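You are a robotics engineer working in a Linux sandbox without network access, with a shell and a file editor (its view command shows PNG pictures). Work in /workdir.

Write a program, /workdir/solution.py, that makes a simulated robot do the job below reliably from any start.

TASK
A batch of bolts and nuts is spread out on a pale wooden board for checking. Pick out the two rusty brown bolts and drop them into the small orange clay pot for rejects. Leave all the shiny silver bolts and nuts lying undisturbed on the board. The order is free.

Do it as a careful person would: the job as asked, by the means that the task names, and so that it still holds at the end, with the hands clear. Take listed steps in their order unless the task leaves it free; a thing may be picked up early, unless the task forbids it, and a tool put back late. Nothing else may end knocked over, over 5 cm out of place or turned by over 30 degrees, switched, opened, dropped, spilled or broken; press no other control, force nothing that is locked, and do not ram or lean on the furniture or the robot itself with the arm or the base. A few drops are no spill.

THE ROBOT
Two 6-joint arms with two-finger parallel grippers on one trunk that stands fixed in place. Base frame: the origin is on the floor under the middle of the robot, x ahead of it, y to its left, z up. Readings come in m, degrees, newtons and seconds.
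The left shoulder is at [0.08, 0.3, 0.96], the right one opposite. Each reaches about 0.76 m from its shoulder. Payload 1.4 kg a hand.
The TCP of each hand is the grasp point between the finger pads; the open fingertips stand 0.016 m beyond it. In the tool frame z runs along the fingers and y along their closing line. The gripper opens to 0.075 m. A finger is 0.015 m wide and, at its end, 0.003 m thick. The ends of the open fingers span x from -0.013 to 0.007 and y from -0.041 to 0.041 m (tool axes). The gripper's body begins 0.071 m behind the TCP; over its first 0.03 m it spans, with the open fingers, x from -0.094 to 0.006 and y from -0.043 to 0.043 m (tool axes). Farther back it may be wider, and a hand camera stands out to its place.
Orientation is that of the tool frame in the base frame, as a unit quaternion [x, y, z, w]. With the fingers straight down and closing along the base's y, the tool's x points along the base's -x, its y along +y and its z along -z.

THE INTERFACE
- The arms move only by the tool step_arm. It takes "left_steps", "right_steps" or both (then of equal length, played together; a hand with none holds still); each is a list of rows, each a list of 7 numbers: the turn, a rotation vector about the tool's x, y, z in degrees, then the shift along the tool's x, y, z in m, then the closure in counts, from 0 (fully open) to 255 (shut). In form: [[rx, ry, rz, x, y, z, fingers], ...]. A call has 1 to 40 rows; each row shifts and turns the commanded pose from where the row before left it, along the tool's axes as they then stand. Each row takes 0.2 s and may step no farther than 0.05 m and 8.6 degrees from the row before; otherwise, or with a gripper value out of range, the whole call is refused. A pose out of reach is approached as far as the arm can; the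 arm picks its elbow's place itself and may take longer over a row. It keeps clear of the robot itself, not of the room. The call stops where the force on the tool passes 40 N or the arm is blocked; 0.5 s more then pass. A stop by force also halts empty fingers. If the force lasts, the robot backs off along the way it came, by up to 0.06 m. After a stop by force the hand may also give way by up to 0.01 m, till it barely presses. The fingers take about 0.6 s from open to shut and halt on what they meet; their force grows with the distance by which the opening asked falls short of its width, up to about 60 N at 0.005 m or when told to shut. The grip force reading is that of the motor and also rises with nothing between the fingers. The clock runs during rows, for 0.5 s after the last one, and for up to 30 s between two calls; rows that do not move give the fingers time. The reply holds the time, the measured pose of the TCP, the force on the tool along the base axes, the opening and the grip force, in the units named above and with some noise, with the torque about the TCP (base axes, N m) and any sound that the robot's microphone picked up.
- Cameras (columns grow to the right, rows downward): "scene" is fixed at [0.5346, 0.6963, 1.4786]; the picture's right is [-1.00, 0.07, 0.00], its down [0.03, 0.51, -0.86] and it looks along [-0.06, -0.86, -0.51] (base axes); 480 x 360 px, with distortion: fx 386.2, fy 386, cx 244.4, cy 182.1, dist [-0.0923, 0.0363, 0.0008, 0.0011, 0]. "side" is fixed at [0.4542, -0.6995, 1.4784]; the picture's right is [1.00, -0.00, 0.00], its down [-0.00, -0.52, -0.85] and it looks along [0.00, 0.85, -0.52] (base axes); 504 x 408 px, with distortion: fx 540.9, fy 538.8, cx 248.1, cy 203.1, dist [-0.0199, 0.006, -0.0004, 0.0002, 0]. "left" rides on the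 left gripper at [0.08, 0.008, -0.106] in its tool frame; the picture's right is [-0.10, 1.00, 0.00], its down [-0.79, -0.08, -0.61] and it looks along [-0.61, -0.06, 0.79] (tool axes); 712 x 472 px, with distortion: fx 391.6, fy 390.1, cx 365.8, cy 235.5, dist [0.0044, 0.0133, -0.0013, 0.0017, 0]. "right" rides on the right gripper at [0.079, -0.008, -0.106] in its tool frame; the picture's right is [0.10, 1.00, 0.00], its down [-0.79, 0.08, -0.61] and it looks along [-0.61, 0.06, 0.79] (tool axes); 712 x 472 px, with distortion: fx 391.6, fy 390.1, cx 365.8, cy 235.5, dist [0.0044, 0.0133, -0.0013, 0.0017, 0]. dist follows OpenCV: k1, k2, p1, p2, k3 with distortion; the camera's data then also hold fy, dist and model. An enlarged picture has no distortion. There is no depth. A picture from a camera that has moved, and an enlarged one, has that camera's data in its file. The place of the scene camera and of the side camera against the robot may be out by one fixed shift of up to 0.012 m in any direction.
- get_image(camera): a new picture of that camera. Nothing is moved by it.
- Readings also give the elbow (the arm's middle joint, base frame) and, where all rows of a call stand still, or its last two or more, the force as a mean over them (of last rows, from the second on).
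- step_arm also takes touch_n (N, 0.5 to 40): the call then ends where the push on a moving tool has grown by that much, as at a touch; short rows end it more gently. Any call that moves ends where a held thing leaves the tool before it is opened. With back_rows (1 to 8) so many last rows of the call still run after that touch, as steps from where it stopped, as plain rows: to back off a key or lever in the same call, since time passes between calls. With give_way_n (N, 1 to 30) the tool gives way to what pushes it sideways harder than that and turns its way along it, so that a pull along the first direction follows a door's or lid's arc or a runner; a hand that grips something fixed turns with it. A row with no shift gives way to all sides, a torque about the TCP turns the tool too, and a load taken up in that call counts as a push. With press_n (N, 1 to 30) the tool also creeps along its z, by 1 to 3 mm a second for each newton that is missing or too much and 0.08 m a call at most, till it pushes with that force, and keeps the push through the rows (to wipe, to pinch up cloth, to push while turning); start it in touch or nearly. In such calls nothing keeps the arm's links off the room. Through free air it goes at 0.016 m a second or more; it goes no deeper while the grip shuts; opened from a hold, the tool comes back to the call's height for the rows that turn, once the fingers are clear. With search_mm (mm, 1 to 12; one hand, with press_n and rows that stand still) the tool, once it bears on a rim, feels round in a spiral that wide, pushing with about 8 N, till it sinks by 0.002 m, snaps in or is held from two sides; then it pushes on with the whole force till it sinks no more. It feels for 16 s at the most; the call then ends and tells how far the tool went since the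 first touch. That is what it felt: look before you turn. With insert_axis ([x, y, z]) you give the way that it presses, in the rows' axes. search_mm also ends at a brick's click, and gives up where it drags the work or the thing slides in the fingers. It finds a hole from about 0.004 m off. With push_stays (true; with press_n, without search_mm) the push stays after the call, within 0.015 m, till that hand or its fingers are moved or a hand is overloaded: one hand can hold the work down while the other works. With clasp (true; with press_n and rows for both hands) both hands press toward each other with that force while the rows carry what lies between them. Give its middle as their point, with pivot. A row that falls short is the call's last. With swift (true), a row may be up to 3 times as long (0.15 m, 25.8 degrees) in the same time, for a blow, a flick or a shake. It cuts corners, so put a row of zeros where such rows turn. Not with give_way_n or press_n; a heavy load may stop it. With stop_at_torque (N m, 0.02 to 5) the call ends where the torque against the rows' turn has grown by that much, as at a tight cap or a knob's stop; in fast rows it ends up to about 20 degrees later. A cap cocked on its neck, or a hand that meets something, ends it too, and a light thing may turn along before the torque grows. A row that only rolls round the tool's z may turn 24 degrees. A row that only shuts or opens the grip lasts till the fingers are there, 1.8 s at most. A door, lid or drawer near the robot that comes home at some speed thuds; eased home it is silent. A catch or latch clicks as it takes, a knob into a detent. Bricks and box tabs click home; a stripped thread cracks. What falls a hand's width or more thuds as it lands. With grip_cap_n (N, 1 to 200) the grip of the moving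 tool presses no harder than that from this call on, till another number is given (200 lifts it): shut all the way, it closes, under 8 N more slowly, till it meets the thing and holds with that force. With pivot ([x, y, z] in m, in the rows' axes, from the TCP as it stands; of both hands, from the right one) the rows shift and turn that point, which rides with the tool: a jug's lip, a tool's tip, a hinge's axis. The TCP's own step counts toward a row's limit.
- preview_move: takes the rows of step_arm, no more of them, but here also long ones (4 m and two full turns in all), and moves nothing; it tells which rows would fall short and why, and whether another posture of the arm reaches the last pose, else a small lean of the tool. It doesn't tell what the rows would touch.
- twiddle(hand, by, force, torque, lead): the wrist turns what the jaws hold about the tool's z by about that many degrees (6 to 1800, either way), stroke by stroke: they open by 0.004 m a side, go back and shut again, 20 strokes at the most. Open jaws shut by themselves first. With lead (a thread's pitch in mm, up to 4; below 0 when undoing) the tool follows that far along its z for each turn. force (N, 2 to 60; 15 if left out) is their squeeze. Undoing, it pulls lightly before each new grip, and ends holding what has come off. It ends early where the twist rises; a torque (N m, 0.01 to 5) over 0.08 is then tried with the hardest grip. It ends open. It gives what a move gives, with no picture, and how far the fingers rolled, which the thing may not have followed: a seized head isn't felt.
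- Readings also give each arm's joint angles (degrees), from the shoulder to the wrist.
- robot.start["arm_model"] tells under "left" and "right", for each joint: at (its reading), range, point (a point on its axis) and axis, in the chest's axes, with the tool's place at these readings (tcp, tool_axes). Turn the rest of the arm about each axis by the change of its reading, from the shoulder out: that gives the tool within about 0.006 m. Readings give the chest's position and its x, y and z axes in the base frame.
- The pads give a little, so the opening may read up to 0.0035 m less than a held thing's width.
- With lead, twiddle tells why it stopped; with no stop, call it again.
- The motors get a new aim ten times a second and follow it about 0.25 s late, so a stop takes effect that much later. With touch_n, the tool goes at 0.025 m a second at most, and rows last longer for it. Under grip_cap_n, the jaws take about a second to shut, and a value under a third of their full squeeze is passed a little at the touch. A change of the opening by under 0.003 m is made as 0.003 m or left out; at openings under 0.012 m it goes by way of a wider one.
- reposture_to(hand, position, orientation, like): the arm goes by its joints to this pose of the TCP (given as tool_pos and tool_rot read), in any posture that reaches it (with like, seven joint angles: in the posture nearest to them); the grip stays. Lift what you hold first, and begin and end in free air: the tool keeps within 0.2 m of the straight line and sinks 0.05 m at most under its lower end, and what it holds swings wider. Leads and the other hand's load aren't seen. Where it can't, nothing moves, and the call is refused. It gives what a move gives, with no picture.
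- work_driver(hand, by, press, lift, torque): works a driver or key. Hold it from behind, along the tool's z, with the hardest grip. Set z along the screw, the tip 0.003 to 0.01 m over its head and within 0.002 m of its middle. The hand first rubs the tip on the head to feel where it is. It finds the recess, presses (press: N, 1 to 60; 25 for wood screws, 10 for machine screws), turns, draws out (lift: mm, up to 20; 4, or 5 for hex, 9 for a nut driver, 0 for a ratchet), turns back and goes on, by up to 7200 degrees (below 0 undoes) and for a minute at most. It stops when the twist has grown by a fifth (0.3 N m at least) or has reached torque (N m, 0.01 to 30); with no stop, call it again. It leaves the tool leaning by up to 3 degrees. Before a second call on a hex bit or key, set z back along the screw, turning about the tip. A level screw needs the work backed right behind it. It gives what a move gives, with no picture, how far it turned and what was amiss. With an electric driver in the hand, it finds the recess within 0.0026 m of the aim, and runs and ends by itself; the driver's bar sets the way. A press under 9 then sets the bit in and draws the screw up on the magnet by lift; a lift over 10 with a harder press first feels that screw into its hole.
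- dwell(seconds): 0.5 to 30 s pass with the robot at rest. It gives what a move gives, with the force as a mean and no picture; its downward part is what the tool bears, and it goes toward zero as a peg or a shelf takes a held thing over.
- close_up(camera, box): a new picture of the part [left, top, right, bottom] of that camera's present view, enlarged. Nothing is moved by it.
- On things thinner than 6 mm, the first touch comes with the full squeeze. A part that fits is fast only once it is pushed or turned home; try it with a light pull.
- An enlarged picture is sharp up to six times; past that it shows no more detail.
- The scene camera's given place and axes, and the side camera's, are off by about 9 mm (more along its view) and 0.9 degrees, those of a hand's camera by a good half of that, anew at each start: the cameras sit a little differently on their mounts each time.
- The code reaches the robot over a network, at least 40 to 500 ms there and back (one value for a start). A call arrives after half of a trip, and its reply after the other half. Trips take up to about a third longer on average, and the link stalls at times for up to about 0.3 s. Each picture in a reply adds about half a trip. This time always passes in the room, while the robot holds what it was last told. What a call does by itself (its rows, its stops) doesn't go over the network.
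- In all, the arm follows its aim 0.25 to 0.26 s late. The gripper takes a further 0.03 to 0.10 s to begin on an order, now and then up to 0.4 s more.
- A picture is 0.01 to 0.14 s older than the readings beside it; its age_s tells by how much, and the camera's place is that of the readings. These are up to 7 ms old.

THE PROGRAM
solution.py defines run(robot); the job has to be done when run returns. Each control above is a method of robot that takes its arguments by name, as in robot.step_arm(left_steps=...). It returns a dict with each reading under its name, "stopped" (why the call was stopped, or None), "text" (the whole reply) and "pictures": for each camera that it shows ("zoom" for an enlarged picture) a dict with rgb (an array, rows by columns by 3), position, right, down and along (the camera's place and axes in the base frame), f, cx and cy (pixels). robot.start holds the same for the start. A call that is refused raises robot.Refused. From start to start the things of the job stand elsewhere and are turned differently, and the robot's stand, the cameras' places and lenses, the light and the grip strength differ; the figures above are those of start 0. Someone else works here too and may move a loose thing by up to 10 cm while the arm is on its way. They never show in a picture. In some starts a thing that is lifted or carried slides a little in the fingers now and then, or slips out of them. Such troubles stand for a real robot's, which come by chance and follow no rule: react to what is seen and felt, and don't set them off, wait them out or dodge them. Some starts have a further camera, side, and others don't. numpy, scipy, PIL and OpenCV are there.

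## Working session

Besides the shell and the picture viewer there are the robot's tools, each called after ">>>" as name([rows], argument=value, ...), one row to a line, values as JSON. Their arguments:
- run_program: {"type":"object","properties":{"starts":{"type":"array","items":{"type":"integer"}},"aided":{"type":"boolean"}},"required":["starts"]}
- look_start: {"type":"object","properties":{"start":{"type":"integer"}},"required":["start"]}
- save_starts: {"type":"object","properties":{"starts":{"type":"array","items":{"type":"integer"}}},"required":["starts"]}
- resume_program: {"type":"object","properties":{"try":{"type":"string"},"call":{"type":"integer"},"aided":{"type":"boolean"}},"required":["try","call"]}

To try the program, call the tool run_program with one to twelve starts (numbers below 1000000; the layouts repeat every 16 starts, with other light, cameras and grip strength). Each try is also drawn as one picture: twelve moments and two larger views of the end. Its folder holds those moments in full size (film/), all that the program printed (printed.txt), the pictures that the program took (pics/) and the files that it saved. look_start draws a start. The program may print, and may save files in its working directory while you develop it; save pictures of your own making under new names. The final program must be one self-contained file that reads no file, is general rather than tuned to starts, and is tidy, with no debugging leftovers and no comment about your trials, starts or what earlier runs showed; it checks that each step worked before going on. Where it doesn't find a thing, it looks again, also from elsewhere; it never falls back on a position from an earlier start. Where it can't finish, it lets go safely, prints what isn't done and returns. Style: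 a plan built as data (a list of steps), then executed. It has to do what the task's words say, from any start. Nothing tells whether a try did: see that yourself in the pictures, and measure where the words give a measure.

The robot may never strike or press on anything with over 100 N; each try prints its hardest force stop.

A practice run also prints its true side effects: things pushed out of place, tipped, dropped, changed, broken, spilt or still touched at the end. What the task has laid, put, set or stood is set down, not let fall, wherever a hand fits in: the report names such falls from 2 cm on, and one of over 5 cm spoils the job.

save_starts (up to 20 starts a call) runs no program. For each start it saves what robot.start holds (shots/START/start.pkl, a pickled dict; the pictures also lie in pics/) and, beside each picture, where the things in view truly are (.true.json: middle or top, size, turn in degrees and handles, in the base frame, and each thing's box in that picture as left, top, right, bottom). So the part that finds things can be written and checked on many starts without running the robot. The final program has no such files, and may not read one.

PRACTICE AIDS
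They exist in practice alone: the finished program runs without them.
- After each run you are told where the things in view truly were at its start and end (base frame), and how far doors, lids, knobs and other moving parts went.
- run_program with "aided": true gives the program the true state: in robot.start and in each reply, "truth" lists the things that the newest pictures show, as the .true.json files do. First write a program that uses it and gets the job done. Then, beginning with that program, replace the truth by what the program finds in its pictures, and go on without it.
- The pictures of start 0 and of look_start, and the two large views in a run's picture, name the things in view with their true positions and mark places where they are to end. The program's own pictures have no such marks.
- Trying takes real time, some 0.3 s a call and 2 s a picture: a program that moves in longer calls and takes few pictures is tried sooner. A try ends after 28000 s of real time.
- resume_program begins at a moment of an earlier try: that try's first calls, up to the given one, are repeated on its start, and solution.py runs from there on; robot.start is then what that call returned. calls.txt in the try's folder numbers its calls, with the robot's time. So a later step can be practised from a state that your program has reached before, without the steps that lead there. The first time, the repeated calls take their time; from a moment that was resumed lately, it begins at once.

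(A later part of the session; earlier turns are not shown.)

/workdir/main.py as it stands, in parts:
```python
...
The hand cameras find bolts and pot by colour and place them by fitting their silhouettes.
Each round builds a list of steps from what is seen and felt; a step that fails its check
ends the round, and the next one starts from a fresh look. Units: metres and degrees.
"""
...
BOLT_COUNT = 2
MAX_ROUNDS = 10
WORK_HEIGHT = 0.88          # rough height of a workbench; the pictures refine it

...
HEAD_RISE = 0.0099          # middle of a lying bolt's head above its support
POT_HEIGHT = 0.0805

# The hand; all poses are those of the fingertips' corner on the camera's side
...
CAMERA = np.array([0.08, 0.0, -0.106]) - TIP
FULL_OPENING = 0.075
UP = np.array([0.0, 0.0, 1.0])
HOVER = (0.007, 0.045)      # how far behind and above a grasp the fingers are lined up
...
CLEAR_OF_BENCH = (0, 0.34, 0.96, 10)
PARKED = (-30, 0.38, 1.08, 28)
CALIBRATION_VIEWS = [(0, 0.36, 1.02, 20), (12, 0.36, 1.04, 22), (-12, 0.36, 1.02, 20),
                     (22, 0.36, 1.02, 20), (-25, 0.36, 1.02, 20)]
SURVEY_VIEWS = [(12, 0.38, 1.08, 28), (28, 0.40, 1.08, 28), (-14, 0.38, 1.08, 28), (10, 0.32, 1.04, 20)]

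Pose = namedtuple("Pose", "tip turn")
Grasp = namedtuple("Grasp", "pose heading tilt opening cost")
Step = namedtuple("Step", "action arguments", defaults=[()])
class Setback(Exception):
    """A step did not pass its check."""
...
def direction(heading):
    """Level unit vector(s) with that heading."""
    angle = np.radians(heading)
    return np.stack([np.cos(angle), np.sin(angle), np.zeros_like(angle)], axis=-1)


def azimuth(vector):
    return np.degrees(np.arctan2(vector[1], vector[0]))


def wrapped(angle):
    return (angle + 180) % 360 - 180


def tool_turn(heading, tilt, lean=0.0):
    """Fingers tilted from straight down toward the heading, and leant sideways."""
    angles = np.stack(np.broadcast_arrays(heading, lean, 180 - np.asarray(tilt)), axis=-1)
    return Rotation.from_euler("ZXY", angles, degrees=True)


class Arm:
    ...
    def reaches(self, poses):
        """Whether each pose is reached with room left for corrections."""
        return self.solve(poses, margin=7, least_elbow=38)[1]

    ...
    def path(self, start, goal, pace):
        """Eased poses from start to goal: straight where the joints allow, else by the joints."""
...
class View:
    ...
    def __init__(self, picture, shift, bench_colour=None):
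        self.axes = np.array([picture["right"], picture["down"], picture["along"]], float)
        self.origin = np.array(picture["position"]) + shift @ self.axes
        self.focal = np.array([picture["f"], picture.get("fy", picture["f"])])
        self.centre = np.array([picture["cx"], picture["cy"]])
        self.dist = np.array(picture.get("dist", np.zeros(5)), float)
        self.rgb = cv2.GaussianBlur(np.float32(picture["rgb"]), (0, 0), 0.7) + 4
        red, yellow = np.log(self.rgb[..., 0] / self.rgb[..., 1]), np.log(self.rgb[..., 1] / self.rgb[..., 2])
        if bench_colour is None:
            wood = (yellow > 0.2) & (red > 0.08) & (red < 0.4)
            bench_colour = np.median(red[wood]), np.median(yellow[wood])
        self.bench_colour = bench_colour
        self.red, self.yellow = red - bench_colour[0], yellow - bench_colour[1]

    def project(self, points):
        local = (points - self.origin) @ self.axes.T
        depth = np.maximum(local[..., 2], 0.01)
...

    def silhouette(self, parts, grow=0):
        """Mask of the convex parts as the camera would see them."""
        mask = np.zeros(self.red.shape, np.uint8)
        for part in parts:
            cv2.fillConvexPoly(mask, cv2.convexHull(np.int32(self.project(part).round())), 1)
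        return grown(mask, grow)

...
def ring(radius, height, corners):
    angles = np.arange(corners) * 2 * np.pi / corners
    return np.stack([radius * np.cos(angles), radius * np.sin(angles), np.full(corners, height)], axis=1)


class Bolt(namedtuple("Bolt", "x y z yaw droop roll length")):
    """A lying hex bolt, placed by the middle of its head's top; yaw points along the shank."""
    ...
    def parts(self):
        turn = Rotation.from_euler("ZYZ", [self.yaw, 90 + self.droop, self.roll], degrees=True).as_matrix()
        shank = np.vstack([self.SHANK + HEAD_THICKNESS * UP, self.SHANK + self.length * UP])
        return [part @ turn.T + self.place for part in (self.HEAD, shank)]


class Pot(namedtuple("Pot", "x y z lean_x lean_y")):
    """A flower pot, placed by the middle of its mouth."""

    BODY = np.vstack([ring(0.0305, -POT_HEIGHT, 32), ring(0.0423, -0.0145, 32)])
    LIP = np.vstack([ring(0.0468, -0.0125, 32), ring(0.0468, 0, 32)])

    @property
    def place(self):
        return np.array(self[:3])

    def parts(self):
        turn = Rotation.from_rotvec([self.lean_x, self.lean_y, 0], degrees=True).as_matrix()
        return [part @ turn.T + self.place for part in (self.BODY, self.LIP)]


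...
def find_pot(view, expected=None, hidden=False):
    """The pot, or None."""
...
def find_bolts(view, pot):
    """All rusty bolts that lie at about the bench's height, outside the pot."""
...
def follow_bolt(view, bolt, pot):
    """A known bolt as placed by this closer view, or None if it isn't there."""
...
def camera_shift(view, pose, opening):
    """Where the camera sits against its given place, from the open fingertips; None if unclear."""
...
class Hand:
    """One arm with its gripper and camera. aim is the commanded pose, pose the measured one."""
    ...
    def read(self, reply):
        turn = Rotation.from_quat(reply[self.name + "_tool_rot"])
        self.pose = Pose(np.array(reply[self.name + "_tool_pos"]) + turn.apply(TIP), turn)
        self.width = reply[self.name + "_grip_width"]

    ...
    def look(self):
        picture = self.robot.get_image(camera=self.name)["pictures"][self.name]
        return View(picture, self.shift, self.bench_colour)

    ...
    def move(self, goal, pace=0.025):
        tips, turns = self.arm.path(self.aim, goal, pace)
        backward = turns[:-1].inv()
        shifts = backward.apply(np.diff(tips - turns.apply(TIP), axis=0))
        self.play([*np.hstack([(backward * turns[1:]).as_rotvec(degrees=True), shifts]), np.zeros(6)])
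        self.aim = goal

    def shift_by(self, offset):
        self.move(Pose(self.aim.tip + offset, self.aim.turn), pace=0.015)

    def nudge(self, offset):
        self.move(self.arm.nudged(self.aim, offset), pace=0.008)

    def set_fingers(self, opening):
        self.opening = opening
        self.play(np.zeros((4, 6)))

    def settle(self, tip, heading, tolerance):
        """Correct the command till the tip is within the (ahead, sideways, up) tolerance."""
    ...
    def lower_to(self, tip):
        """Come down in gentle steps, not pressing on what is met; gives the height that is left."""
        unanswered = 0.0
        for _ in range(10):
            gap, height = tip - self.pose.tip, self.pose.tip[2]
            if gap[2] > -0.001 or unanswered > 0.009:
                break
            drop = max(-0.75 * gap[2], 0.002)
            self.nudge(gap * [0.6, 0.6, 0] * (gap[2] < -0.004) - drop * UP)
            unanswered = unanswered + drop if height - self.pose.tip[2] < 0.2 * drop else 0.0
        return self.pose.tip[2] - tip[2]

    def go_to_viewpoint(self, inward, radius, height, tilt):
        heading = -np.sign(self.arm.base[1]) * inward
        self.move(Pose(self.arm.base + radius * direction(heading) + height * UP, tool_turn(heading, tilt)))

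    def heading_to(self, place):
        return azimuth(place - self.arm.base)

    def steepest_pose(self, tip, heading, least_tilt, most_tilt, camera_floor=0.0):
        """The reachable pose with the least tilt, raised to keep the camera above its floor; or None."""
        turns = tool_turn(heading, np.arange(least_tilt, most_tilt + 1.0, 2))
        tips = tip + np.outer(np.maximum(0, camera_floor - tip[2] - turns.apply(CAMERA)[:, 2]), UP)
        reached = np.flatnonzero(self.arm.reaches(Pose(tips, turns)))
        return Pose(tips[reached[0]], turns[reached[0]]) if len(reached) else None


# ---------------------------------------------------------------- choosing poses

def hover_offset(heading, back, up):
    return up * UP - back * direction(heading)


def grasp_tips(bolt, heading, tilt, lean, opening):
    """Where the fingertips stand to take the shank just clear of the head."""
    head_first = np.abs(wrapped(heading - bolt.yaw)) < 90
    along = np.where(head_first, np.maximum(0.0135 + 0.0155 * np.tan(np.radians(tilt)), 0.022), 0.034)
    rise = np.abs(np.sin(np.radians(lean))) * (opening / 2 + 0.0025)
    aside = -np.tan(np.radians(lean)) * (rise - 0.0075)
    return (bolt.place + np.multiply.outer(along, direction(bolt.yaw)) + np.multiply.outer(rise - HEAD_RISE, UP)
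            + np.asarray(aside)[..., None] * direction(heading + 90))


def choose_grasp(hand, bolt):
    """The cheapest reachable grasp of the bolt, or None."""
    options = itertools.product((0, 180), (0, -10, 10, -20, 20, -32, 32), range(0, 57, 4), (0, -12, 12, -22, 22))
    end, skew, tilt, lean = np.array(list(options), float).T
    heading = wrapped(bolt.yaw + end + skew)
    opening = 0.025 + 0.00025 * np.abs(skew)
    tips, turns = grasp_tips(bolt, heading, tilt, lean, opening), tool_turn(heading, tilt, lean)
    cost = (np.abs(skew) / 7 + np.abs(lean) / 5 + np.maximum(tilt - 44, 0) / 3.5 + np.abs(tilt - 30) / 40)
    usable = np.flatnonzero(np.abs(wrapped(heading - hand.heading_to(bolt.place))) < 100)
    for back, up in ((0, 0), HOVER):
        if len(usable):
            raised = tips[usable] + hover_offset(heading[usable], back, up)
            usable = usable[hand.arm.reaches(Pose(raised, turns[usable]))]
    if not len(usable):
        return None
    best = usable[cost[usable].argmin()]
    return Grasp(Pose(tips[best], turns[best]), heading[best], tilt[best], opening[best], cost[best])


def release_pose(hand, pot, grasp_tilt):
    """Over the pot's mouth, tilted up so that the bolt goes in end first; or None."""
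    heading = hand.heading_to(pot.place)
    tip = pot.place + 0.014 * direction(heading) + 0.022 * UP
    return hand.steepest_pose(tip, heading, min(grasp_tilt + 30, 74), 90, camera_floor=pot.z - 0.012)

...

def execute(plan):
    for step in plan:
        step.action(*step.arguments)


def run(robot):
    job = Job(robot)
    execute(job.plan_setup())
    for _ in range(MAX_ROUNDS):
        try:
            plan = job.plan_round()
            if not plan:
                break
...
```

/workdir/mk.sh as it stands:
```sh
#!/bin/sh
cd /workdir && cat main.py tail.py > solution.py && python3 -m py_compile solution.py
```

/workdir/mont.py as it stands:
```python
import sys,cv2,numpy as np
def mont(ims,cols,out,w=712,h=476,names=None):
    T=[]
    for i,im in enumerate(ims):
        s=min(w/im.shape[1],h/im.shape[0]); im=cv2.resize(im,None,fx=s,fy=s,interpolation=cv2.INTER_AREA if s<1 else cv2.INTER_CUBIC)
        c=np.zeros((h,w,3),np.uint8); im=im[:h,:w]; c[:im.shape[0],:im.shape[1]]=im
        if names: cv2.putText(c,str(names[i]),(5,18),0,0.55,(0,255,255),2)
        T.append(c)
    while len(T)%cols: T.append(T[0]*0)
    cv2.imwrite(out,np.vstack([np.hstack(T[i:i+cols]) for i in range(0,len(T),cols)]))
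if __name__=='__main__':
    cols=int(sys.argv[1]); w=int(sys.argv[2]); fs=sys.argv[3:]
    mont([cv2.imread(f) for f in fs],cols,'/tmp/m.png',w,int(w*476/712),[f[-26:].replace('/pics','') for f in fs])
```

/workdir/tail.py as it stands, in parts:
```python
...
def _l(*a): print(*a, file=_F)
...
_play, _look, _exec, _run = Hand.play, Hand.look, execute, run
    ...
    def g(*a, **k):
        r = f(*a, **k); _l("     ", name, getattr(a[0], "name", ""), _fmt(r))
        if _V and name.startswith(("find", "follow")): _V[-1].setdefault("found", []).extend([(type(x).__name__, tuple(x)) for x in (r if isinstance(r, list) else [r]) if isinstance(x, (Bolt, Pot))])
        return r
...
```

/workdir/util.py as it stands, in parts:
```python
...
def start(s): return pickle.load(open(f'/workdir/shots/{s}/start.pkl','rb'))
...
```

```bash
cd /workdir && python3 --version && python3 - <<'E'
s=open('main.py').read()
head=s[:s.index("# ---------------------------------------------------------------- choosing poses")]
head=head.replace("MAX_ROUNDS = 10\n","MAX_DETOURS = 12            # failed checks and hand-overs, after which it gives up\n")
head=head.replace('''Each round builds a list of steps from what is seen and felt; a step that fails its check
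ends the round, and the next one starts from a fresh look. Units: metres and degrees.''','''Plans are lists of steps, built from what is seen and felt; a step that fails its check
ends its plan, and the next one starts from a fresh look. Units: metres and degrees.''')
head=head.replace('''POT_HEIGHT = 0.0805
''','''POT_HEIGHT, POT_RADIUS = 0.0805, 0.0468
''').replace("ring(0.0468, -0.0125, 32), ring(0.0468, 0, 32)","ring(POT_RADIUS, -0.0125, 32), ring(POT_RADIUS, 0, 32)")
head=head.replace('''FULL_OPENING = 0.075
''','''HULL = np.array([CAMERA, *itertools.product([0], [-0.018, 0.018], [0, -0.04]),
                 *itertools.product([0, -0.05, -0.1], [-0.043, 0, 0.043], [-0.087])])
FULL_OPENING = 0.075
''')
head=head.replace('''    def silhouette(self, parts, grow=0):''','''    def on_mask(self, mask, points):
        """Whether each point appears on the mask."""
        columns, rows = np.moveaxis(self.project(points), -1, 0)
        return map_coordinates(np.uint8(mask), [rows, columns], order=0) > 0

    def silhouette(self, parts, grow=0):''')
head=head.replace('''        self.red, self.yellow = red - bench_colour[0], yellow - bench_colour[1]
''','''        self.red, self.yellow = red - bench_colour[0], yellow - bench_colour[1]
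        self.silver = (self.red < -0.1) & (self.yellow < -0.27)
        self.bare_bench = (np.abs(self.red) < 0.08) & (np.abs(self.yellow) < 0.1)
''')
head=head.replace('''        for _ in range(10):
            gap, height''','''        for _ in range(14):
            gap, height''').replace("drop = max(-0.75 * gap[2], 0.002)","drop = np.clip(-0.75 * gap[2], 0.002, 0.013)")
rest='''# ---------------------------------------------------------------- choosing poses

def hover_offset(heading, back, up):
    return up * UP - back * direction(heading)


def first_reachable(hand, poses, heading, order):
    """The first index in order whose pose the hand reaches, hovering too; or None."""
    for batch in np.array_split(order, len(order) // 400 + 1):
        for back, up in (HOVER, (0, 0)):
            if len(batch):
                tips = poses.tip[batch] + hover_offset(heading[batch], back, up)
                batch = batch[hand.arm.reaches(Pose(tips, poses.turn[batch]))]
        if len(batch):
            return batch[0]
    return None


def clear_of_pot(poses, pot):
    """Whether the hand keeps off the pot in each pose."""
    points = poses.tip + np.array([poses.turn.apply(point) for point in HULL]) - pot.place
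    return ((np.linalg.norm(points[..., :2], axis=-1) > POT_RADIUS + 0.015) | (points[..., 2] > 0.018)).all(axis=0)


def crowding(view, tips, heading, opening):
    """The share of the fingers' room that silver parts take up, for each grasp."""
    points = [tips + 0.005 * UP + ahead * direction(heading) + (side * (opening / 2 + out))[:, None] * direction(heading + 90)
              for ahead in (-0.016, -0.008, 0, 0.008) for side in (-1, 1) for out in (-0.004, 0.001, 0.005)]
    return view.on_mask(view.silver, np.array(points)).mean(axis=0)


def grasp_tips(bolt, heading, tilt, lean, slide, opening):
    """Where the fingertips stand to take the shank clear of the head."""
    head_first = np.abs(wrapped(heading - bolt.yaw)) < 90
    along = slide + np.where(head_first, np.maximum(0.0135 + 0.0155 * np.tan(np.radians(tilt)), 0.022), 0.028)
    rise = np.abs(np.sin(np.radians(lean))) * (opening / 2 + 0.0025)
    aside = -np.tan(np.radians(lean)) * (rise - 0.0075)
    return (bolt.place + np.outer(along, direction(bolt.yaw)) + np.outer(rise - HEAD_RISE, UP)
            + aside[:, None] * direction(heading + 90))


def choose_grasp(hand, bolt, pot, view):
    """The cheapest grasp of the bolt that is within reach, or None."""
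    tilts = [*range(0, 40, 5), *range(40, 57, 2)]
    options = itertools.product((0, 180), (0, -10, 10, -20, 20, -32, 32), tilts, (0, -12, 12, -22, 22), (0, 0.009))
    end, skew, tilt, lean, slide = np.array(list(options)).T
    heading = wrapped(bolt.yaw + end + skew)
    opening = 0.025 + 0.00025 * np.abs(skew)
    poses = Pose(grasp_tips(bolt, heading, tilt, lean, slide, opening), tool_turn(heading, tilt, lean))
    cost = (np.abs(skew) / 7 + np.abs(lean) / 5 + np.maximum(tilt - 44, 0) / 3.5 + np.abs(tilt - 30) / 40
            + 60 * slide + 30 * crowding(view, poses.tip, heading, opening))
    usable = clear_of_pot(poses, pot) & (np.abs(wrapped(heading - hand.heading_to(bolt.place))) < 100)
    best = first_reachable(hand, poses, heading, np.flatnonzero(usable)[cost[usable].argsort()])
    if best is None:
        return None
    return Grasp(Pose(poses.tip[best], poses.turn[best]), heading[best], tilt[best], opening[best], cost[best])


def inspection_pose(hand, bolt):
    heading = hand.heading_to(bolt.middle)
    return hand.steepest_pose(bolt.middle + hover_offset(heading, 0.08, 0.095), heading, 28, 60)


def release_pose(hand, pot, grasp_tilt):
    """Over the pot's mouth, tilted up so that the bolt goes in end first; or None."""
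    heading = hand.heading_to(pot.place)
    poses = (hand.steepest_pose(pot.place + hover_offset(heading, -beyond, 0.022), heading,
                                min(grasp_tilt + 30, 74), 88, camera_floor=pot.z - 0.02)
             for beyond in (0.014, 0.008, 0.002, -0.004))
    return next(filter(None, poses), None)


def find_free_spot(view, pot, giver, taker):
    """A grasp on the bare bench that suits both hands, or None."""
    spots = np.mgrid[0.4:0.7:0.01, -0.25:0.25:0.015, 0:1].reshape(3, -1).T + (pot.z - POT_HEIGHT) * UP
    room = np.vstack([ring(radius, 0, 12) for radius in (0.012, 0.027, 0.045)] + [[-0.08, 0, 0]] * 3)
    free = view.on_mask(view.bare_bench, spots[:, None] + room).mean(axis=1) > 0.94
    spots = spots[free & (np.linalg.norm((spots - pot.place)[:, :2], axis=1) > POT_RADIUS + 0.06)]
    if not len(spots):
        return None
    own, other = (azimuth((spots - hand.arm.base).T) for hand in (giver, taker))
    for tilt, share in itertools.product((36, 42, 46, 50), (0.5, 0.3, 0.1)):
        heading = own + share * (other - own)
        poses = Pose(spots, tool_turn(heading, tilt))
        farther = Pose(spots + 0.012 * direction(other), poses.turn)
        order = np.flatnonzero(clear_of_pot(poses, pot) & taker.arm.reaches(farther))
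        best = first_reachable(giver, poses, heading, order)
        if best is not None:
            return Grasp(Pose(spots[best], poses.turn[best]), heading[best], tilt, 0.025, 0)
    return None


# ---------------------------------------------------------------- the job

class Job:
    """What is known of the work, the steps that do it, and the plans made of them."""

    def __init__(self, robot):
        self.hands = [Hand(robot, "left"), Hand(robot, "right")]
        self.hand = self.hands[0]
        self.bolt = self.pot = self.grasp = None
        self.spot = None            # where a held bolt can be laid down
        self.failed_picks = []      # (hand, place)
        self.dropped = self.detours = 0
        self.pot_confirmed = False
        self.outcome = None

    @property
    def idle_hand(self):
        return next(hand for hand in self.hands if hand is not self.hand)

    # Plans

    def next_plan(self):
        """The steps that the state of the work calls for."""
        uncalibrated = [hand for hand in self.hands if hand.bench_colour is None]
        if uncalibrated:
            return [Step(self.calibrate, (hand,)) for hand in uncalibrated]
        if not self.hand.holding:
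            return self.plan_pick() if self.bolt else [Step(self.survey)]
        if not self.pot_confirmed:
            return [Step(self.approach_pot)]
        if release_pose(self.hand, self.pot, self.grasp.tilt):
            return [Step(self.hold_over_pot), Step(self.centre_over_pot), Step(self.release)]
        return [Step(self.choose_hand_over_spot), Step(self.lay_down)]

    def plan_pick(self):
        return [Step(self.idle_hand.go_to_viewpoint, PARKED),
                Step(self.inspect_bolt),
                Step(self.hover),
                Step(self.line_up),
                Step(self.straddle),
                Step(self.grip),
                Step(self.lift)]

    def plan_recovery(self):
        return [Step(self.note_setback), Step(self.rise_clear)]

    def plan_ending(self):
        if self.hand.holding:
            return [Step(self.lay_down), Step(self.hand.go_to_viewpoint, PARKED)]
        return [Step(self.rise_clear)]

    # Looking around

    def calibrate(self, hand):
        """Raise the hand; learn its camera's true place and the bench's colour in it."""
        hand.go_to_viewpoint(*CLEAR_OF_BENCH)
        shifts, colours = [], []
        for viewpoint in CALIBRATION_VIEWS:
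            hand.go_to_viewpoint(*viewpoint)
            view = hand.look()
            colours.append(view.bench_colour)
            shift = camera_shift(view, hand.pose, hand.width)
            if shift is None:
                continue
            agreeing = [other for other in shifts if np.linalg.norm(other - shift) < 0.003]
            shifts = (agreeing or shifts) + [shift]
            if agreeing:
                break
        hand.shift = np.median(shifts or [hand.shift], axis=0)
        hand.bench_colour = np.median(colours, axis=0)

    def survey(self):
        """Look over the bench and choose a bolt and a hand, or else settle the outcome."""
        pots, sightings = {}, []
        for viewpoint in SURVEY_VIEWS:
            for hand in (self.hand, self.idle_hand):
                hand.opening = FULL_OPENING
                hand.go_to_viewpoint(*viewpoint)
                view = hand.look()
                pot = find_pot(view)
                sightings += [(hand, view, bolt) for bolt in find_bolts(view, pot)]
                if pot:
                    pots.setdefault(hand, pot)
            if pots and self.choose(sightings, pots):
                return
        if not pots:
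            self.outcome = "Not done: the clay pot was not found."
        elif sightings:
            self.outcome = "Not done: a rusty bolt lies out of reach."
        elif self.dropped < BOLT_COUNT:
            self.outcome = f"Not sure: no more rusty bolts are seen, but only {self.dropped} went into the pot by hand."
        else:
            self.outcome = "Done: the rusty bolts are in the pot."

    def choose(self, sightings, pots):
        """Take on the easiest pair of bolt and hand; False if no bolt is near enough."""
        options = []
        for hand in self.hands:
            pot = pots.get(hand) or next(iter(pots.values()))
            hand_over = release_pose(hand, pot, 0) is None
            for witness, view, bolt in sightings:
                if inspection_pose(hand, bolt) is None:
                    continue
                grasp = choose_grasp(hand, bolt, pot, view)
                failures = sum(tried is hand and np.linalg.norm((place - bolt.middle)[:2]) < 0.045
                               for tried, place in self.failed_picks)
                cost = (grasp.cost if grasp else 30) + 2 * (witness is not hand) + 5 * hand_over + 3 * failures
                options.append((cost, hand, bolt, pot))
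        if options:
            _, self.hand, self.bolt, self.pot = min(options, key=lambda option: option[0])
        return bool(options)

    # Picking

    def inspect_bolt(self):
        """Look at the bolt from nearby and choose the grasp."""
        hand = self.hand
        hand.move(inspection_pose(hand, self.bolt))
        view = hand.look()
        pot = find_pot(view, self.pot)
        bolts = find_bolts(view, pot)
        if not bolts:
            raise Setback("no rusty bolt lies there")
        self.pot = pot or self.pot
        self.bolt = min(bolts, key=lambda bolt: np.linalg.norm(bolt.middle - self.bolt.middle))
        self.grasp = choose_grasp(hand, self.bolt, self.pot, view)
        if self.grasp is None:
            raise Setback(f"the {hand.name} hand cannot take the bolt")

    def track_bolt(self):
        """Look again and shift the grasp with the bolt."""
        bolt = follow_bolt(self.hand.look(), self.bolt, self.pot)
        if bolt is None or abs(bolt.yaw - self.bolt.yaw) > 10:
            raise Setback("the bolt is not where it was")
        tip, turn = self.grasp.pose
        self.grasp = self.grasp._replace(pose=Pose(tip + bolt.middle - self.bolt.middle, turn))
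        self.bolt = bolt

    def hover(self):
        """Stand the fingers above the grasp, just wide enough for the shank."""
        self.hand.opening = self.grasp.opening
        self.hand.hover_over(self.grasp)
        self.track_bolt()

    def line_up(self):
        """Come as near as the camera still sees over the other parts, and look once more."""
        hand, (tip, turn) = self.hand, self.grasp.pose
        tip = tip + max(0.024, 0.038 - turn.apply(CAMERA)[2]) * UP
        hand.shift_by((tip - hand.pose.tip) * UP)
        hand.settle(tip, self.grasp.heading, (0.004, 0.002, 0.004))
        self.track_bolt()

    def straddle(self):
        """Lower the open fingers on either side of the shank, to just above its support."""
        hand, tip = self.hand, self.grasp.pose.tip
        hand.shift_by((tip + 0.021 * UP - hand.pose.tip) * UP)
        hand.settle(tip + 0.02 * UP, self.grasp.heading, (0.003, 0.0015, 0.008))
        if hand.lower_to(tip + 0.0032 * UP) > 0.003:
            raise Setback("the fingers do not get down beside the bolt")

    def grip(self):
        hand = self.hand
        hand.set_fingers(0)
        if not hand.holding or hand.width > 0.023:
            hand.set_fingers(self.grasp.opening)
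            raise Setback("the fingers did not close on the bolt")
        self.spot = self.grasp

    def lift(self):
        hand, grasp = self.hand, self.grasp
        hand.move(Pose(grasp.pose.tip + hover_offset(grasp.heading, 0.02, 0.05), hand.aim.turn), pace=0.008)
        self.check_held()

    def check_held(self):
        if not self.hand.holding:
            raise Setback("the bolt slipped out")

    # Delivering

    def look_at_pot(self):
        """Place the pot as the carrying hand sees it past its load; False if it is not in view."""
        hand, grasp = self.hand, self.grasp.pose
        self.check_held()
        view = hand.look()
        load = [(hand.pose.turn * grasp.turn.inv()).apply(part - grasp.tip) + hand.pose.tip
                for part in self.bolt.parts()]
        pot = find_pot(view, self.pot, view.silhouette(load, 14))
        self.pot, self.pot_confirmed = pot or self.pot, pot is not None
        return self.pot_confirmed

    def approach_pot(self):
        """Carry the bolt to just short of the pot and see where that stands now, from farther off if need be."""
        hand, place = self.hand, self.pot.place
        outward = hand.heading_to(place)
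        on_the_way = np.clip(wrapped(azimuth(place - hand.pose.tip) - outward), -75, 75)
        for slant, nearest, up in ((on_the_way, 0.09, 0.065), (0, 0.12, 0.1), (0, 0.2, 0.12)):
            poses = (hand.steepest_pose(place + hover_offset(outward + slant, short, up), outward + slant / 4, 32, 58)
                     for short in np.arange(nearest, 0.4, 0.025))
            pose = next(filter(None, poses), None)
            if pose:
                hand.move(pose, pace=0.02)
                if self.look_at_pot():
                    return
        self.lay_down()
        raise Setback("the pot is not where it was")

    def hold_over_pot(self):
        """Come over the pot with the camera above its rim, then down."""
        hand, heading = self.hand, self.hand.heading_to(self.pot.place)
        pose = release_pose(hand, self.pot, self.grasp.tilt)
        hand.move(Pose(pose.tip + hover_offset(heading, 0.012, 0.035), pose.turn), pace=0.012)
        hand.move(Pose(pose.tip + (hand.aim.tip - hand.pose.tip) / 2, pose.turn), pace=0.008)

    def centre_over_pot(self):
        """Correct the hand's place till the camera shows the bolt over the mouth."""
        hand = self.hand
        for _ in range(3):
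            pose = self.look_at_pot() and release_pose(hand, self.pot, self.grasp.tilt)
            error = np.linalg.norm((pose.tip - hand.pose.tip)[:2]) if pose else np.inf
            if error < 0.008:
                return
            if error > 0.025:
                break
            hand.nudge((pose.tip - hand.pose.tip) * [1, 1, 0])
        raise Setback("the pot is not under the bolt")

    def release(self):
        hand = self.hand
        hand.set_fingers(0.04)
        if hand.width < 0.03:
            raise Setback("the fingers did not open")
        self.dropped += 1
        self.bolt, self.pot_confirmed = None, False
        hand.shift_by(hover_offset(hand.heading_to(self.pot.place), 0.025, 0.07))

    def choose_hand_over_spot(self):
        """Find room on the bench from where the other hand can take the bolt to the pot."""
        self.detours += 1
        for viewpoint in HAND_OVER_VIEWS:
            self.hand.go_to_viewpoint(*viewpoint)
            self.check_held()
            spot = find_free_spot(self.hand.look(), self.pot, self.hand, self.idle_hand)
            if spot:
                self.spot = spot
                return
        raise Setback("there is no room to hand the bolt over")

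    def lay_down(self):
        """Lower the bolt till it rests on its spot, let go and draw back."""
        hand, spot = self.hand, self.spot
        hand.move(Pose(spot.pose.tip + hover_offset(spot.heading, 0.04, 0.08), spot.pose.turn), pace=0.02)
        hand.hover_over(spot)
        self.check_held()
        if hand.lower_to(spot.pose.tip - 0.03 * UP) > 0.065:
            raise Setback("something is in the way on the bench")
        hand.set_fingers(spot.opening)
        self.bolt, self.pot_confirmed = None, False
        self.rise_clear()

    # Recovering

    def note_setback(self):
        self.detours += 1
        self.pot_confirmed = False
        if self.bolt and not self.hand.holding:
            self.failed_picks.append((self.hand, self.bolt.middle))
            self.bolt = None

    def rise_clear(self):
        """Bring the working hand up till fingers and camera are above the things on the bench."""
        hand = self.hand
        rim = self.pot.z if self.pot else WORK_HEIGHT + POT_HEIGHT
        rise = rim + 0.04 - hand.pose.tip[2] - min(hand.pose.turn.apply(CAMERA)[2], 0)
        if rise > 0.01:
            hand.aim = hand.pose
            hand.shift_by(hover_offset(hand.heading_to(hand.pose.tip), 0.01, 0.04))
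            hand.shift_by(hover_offset(hand.heading_to(hand.pose.tip), 0.45 * rise, rise - 0.025))


def execute(plan):
    """Do the steps in turn; False if one failed its check."""
    for step in plan:
        try:
            step.action(*step.arguments)
        except Setback as setback:
            print(f"{step.action.__name__}: {setback}")
            return False
    return True


def run(robot):
    job = Job(robot)
    while job.outcome is None and job.detours < MAX_DETOURS:
        if not execute(job.next_plan()):
            execute(job.plan_recovery())
    execute(job.plan_ending())
    print(job.outcome or f"Not done: gave up with {job.dropped} of {BOLT_COUNT} rusty bolts in the pot.")
'''
head=head.replace('''    def go_to_viewpoint(self''','''    def hover_over(self, grasp):
        self.move(Pose(grasp.pose.tip + hover_offset(grasp.heading, *HOVER), grasp.pose.turn), pace=0.012)

    def go_to_viewpoint(self''')
head=head.replace('''(10, 0.32, 1.04, 20)]
''','''(10, 0.32, 1.04, 20)]
HAND_OVER_VIEWS = [(32, 0.42, 1.07, 30), (42, 0.42, 1.07, 30), (20, 0.38, 1.07, 26)]
''')
open('main.py','w').write(head+rest)
t=open('tail.py').read()
t=t[:t.index("def execute(plan):")]+'''def execute(plan):
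    for step in plan:
        _l("STEP", step.action.__name__, [a for a in step.arguments if not isinstance(a, Hand)])
        try: step.action(*step.arguments)
        except Setback as e:
            _l("SETBACK", e); print(f"{step.action.__name__}: {e}"); return False
    return True
def run(robot):
    try: _run(robot)
    except Exception: _l(_tb.format_exc()); raise
    finally: _pk.dump(_V, open("views.pkl", "wb"))
'''
open('tail.py','w').write(t)
E
./mk.sh
cat > /tmp/t1.py <<'E'
import sys,time; sys.path.insert(0,'/workdir')
import main as M, numpy as np, util, vw, cv2
from mont import mont
class R: pass
ims=[];names=[]
for s in (14,2,3,4,5,6,7,8):
    r=R(); r.start=util.start(s); H={n:M.Hand(r,n) for n in('left','right')}
    V=vw.load(f'008_start{s}'); pot=None
    for i,e in enumerate(V):
        f=e.get('found',[])
        p=[M.Pot(*t) for n,t in f if n=='Pot']; pot=p[0] if p else pot
        b=[M.Bolt(*t) for n,t in f if n=='Bolt']
        if b and e['width']>0.07 and pot and e['tip'][2]<1.03:
            v=vw.view(e)
            im=e['pic']['rgb'][...,::-1].copy(); im[v.silver]=(255,0,0)
            for bb in b:
                t0=time.time(); g=M.choose_grasp(H[e['h']],bb,pot,v)
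                if g:
                    c=M.crowding(v,g.pose.tip[None],np.array([g.heading]),np.array([g.opening]))
                    print(s,i,e['h'],'L%.0f'%(bb.length*1e3),'along %.0f skew %.0f tilt %.0f cost %.1f crowd %.2f  %.2fs'%((g.pose.tip-bb.place)@M.direction(bb.yaw)*1e3,M.wrapped(g.heading-bb.yaw),g.tilt,g.cost,c[0],time.time()-t0))
                    for a in (-0.016,0.008):
                        for sd in(-1,1):
                            q=v.project(g.pose.tip+0.005*M.UP+a*M.direction(g.heading)+sd*(g.opening/2+.005)*M.direction(g.heading+90)); cv2.circle(im,tuple(np.int32(q).tolist()),2,(0,255,0),-1)
                else: print(s,i,None,time.time()-t0)
            ims.append(im[:200,150:550]); names.append(f'{s} #{i}')
mont(ims[:16],4,'/tmp/m.png',400,200,names[:16])
E
python3 /tmp/t1.py
```

```text
Python 3.13.15
14 6 right L64 along 36 skew 0 tilt 56 cost 4.1 crowd 0.00  0.13s
14 6 right L59 along 31 skew 0 tilt 48 cost 6.0 crowd 0.00  0.21s
14 14 right L57 along 36 skew 20 tilt 56 cost 6.9 crowd 0.00  0.22s
2 6 right L65 along 27 skew 0 tilt 40 cost 0.2 crowd 0.00  0.16s
2 6 right L58 along 28 skew 0 tilt 44 cost 0.3 crowd 0.00  0.15s
2 14 right L57 along 27 skew 0 tilt 42 cost 0.3 crowd 0.00  0.15s
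3 6 left L56 along 27 skew 0 tilt 40 cost 0.2 crowd 0.00  0.14s
3 6 left L62 along 33 skew 0 tilt 52 cost 2.8 crowd 0.00  0.12s
3 14 left L62 along 35 skew 0 tilt 54 cost 3.5 crowd 0.00  0.13s
3 19 left L61 along 35 skew 0 tilt 54 cost 3.5 crowd 0.00  0.12s
4 6 right L64 along 27 skew 0 tilt 42 cost 0.3 crowd 0.00  0.16s
4 6 right L58 along 31 skew -0 tilt 48 cost 1.6 crowd 0.00  0.16s
4 14 right L58 along 31 skew 0 tilt 48 cost 1.6 crowd 0.00  0.14s
5 6 left L55 along 28 skew 0 tilt 44 cost 0.3 crowd 0.00  0.16s
5 6 left L63 along 36 skew 0 tilt 56 cost 4.1 crowd 0.00  0.13s
6 6 left L53 along 24 skew 0 tilt 35 cost 0.1 crowd 0.00  0.16s
6 6 left L59 along 27 skew 0 tilt 42 cost 0.3 crowd 0.00  0.15s
6 14 left L58 along 27 skew 0 tilt 42 cost 0.3 crowd 0.00  0.15s
7 6 right L62 along 31 skew 0 tilt 48 cost 1.6 crowd 0.00  0.16s
7 6 right L57 along 32 skew 0 tilt 50 cost 4.6 crowd 0.00  0.13s
7 14 right L54 along 32 skew 0 tilt 50 cost 4.6 crowd 0.00  0.13s
8 6 left L58 along 22 skew 0 tilt 30 cost 0.0 crowd 0.00  0.19s
8 6 left L64 along 24 skew 0 tilt 35 cost 0.1 crowd 0.00  0.17s
8 14 left L66 along 27 skew 0 tilt 40 cost 0.2 crowd 0.00  0.16s
```

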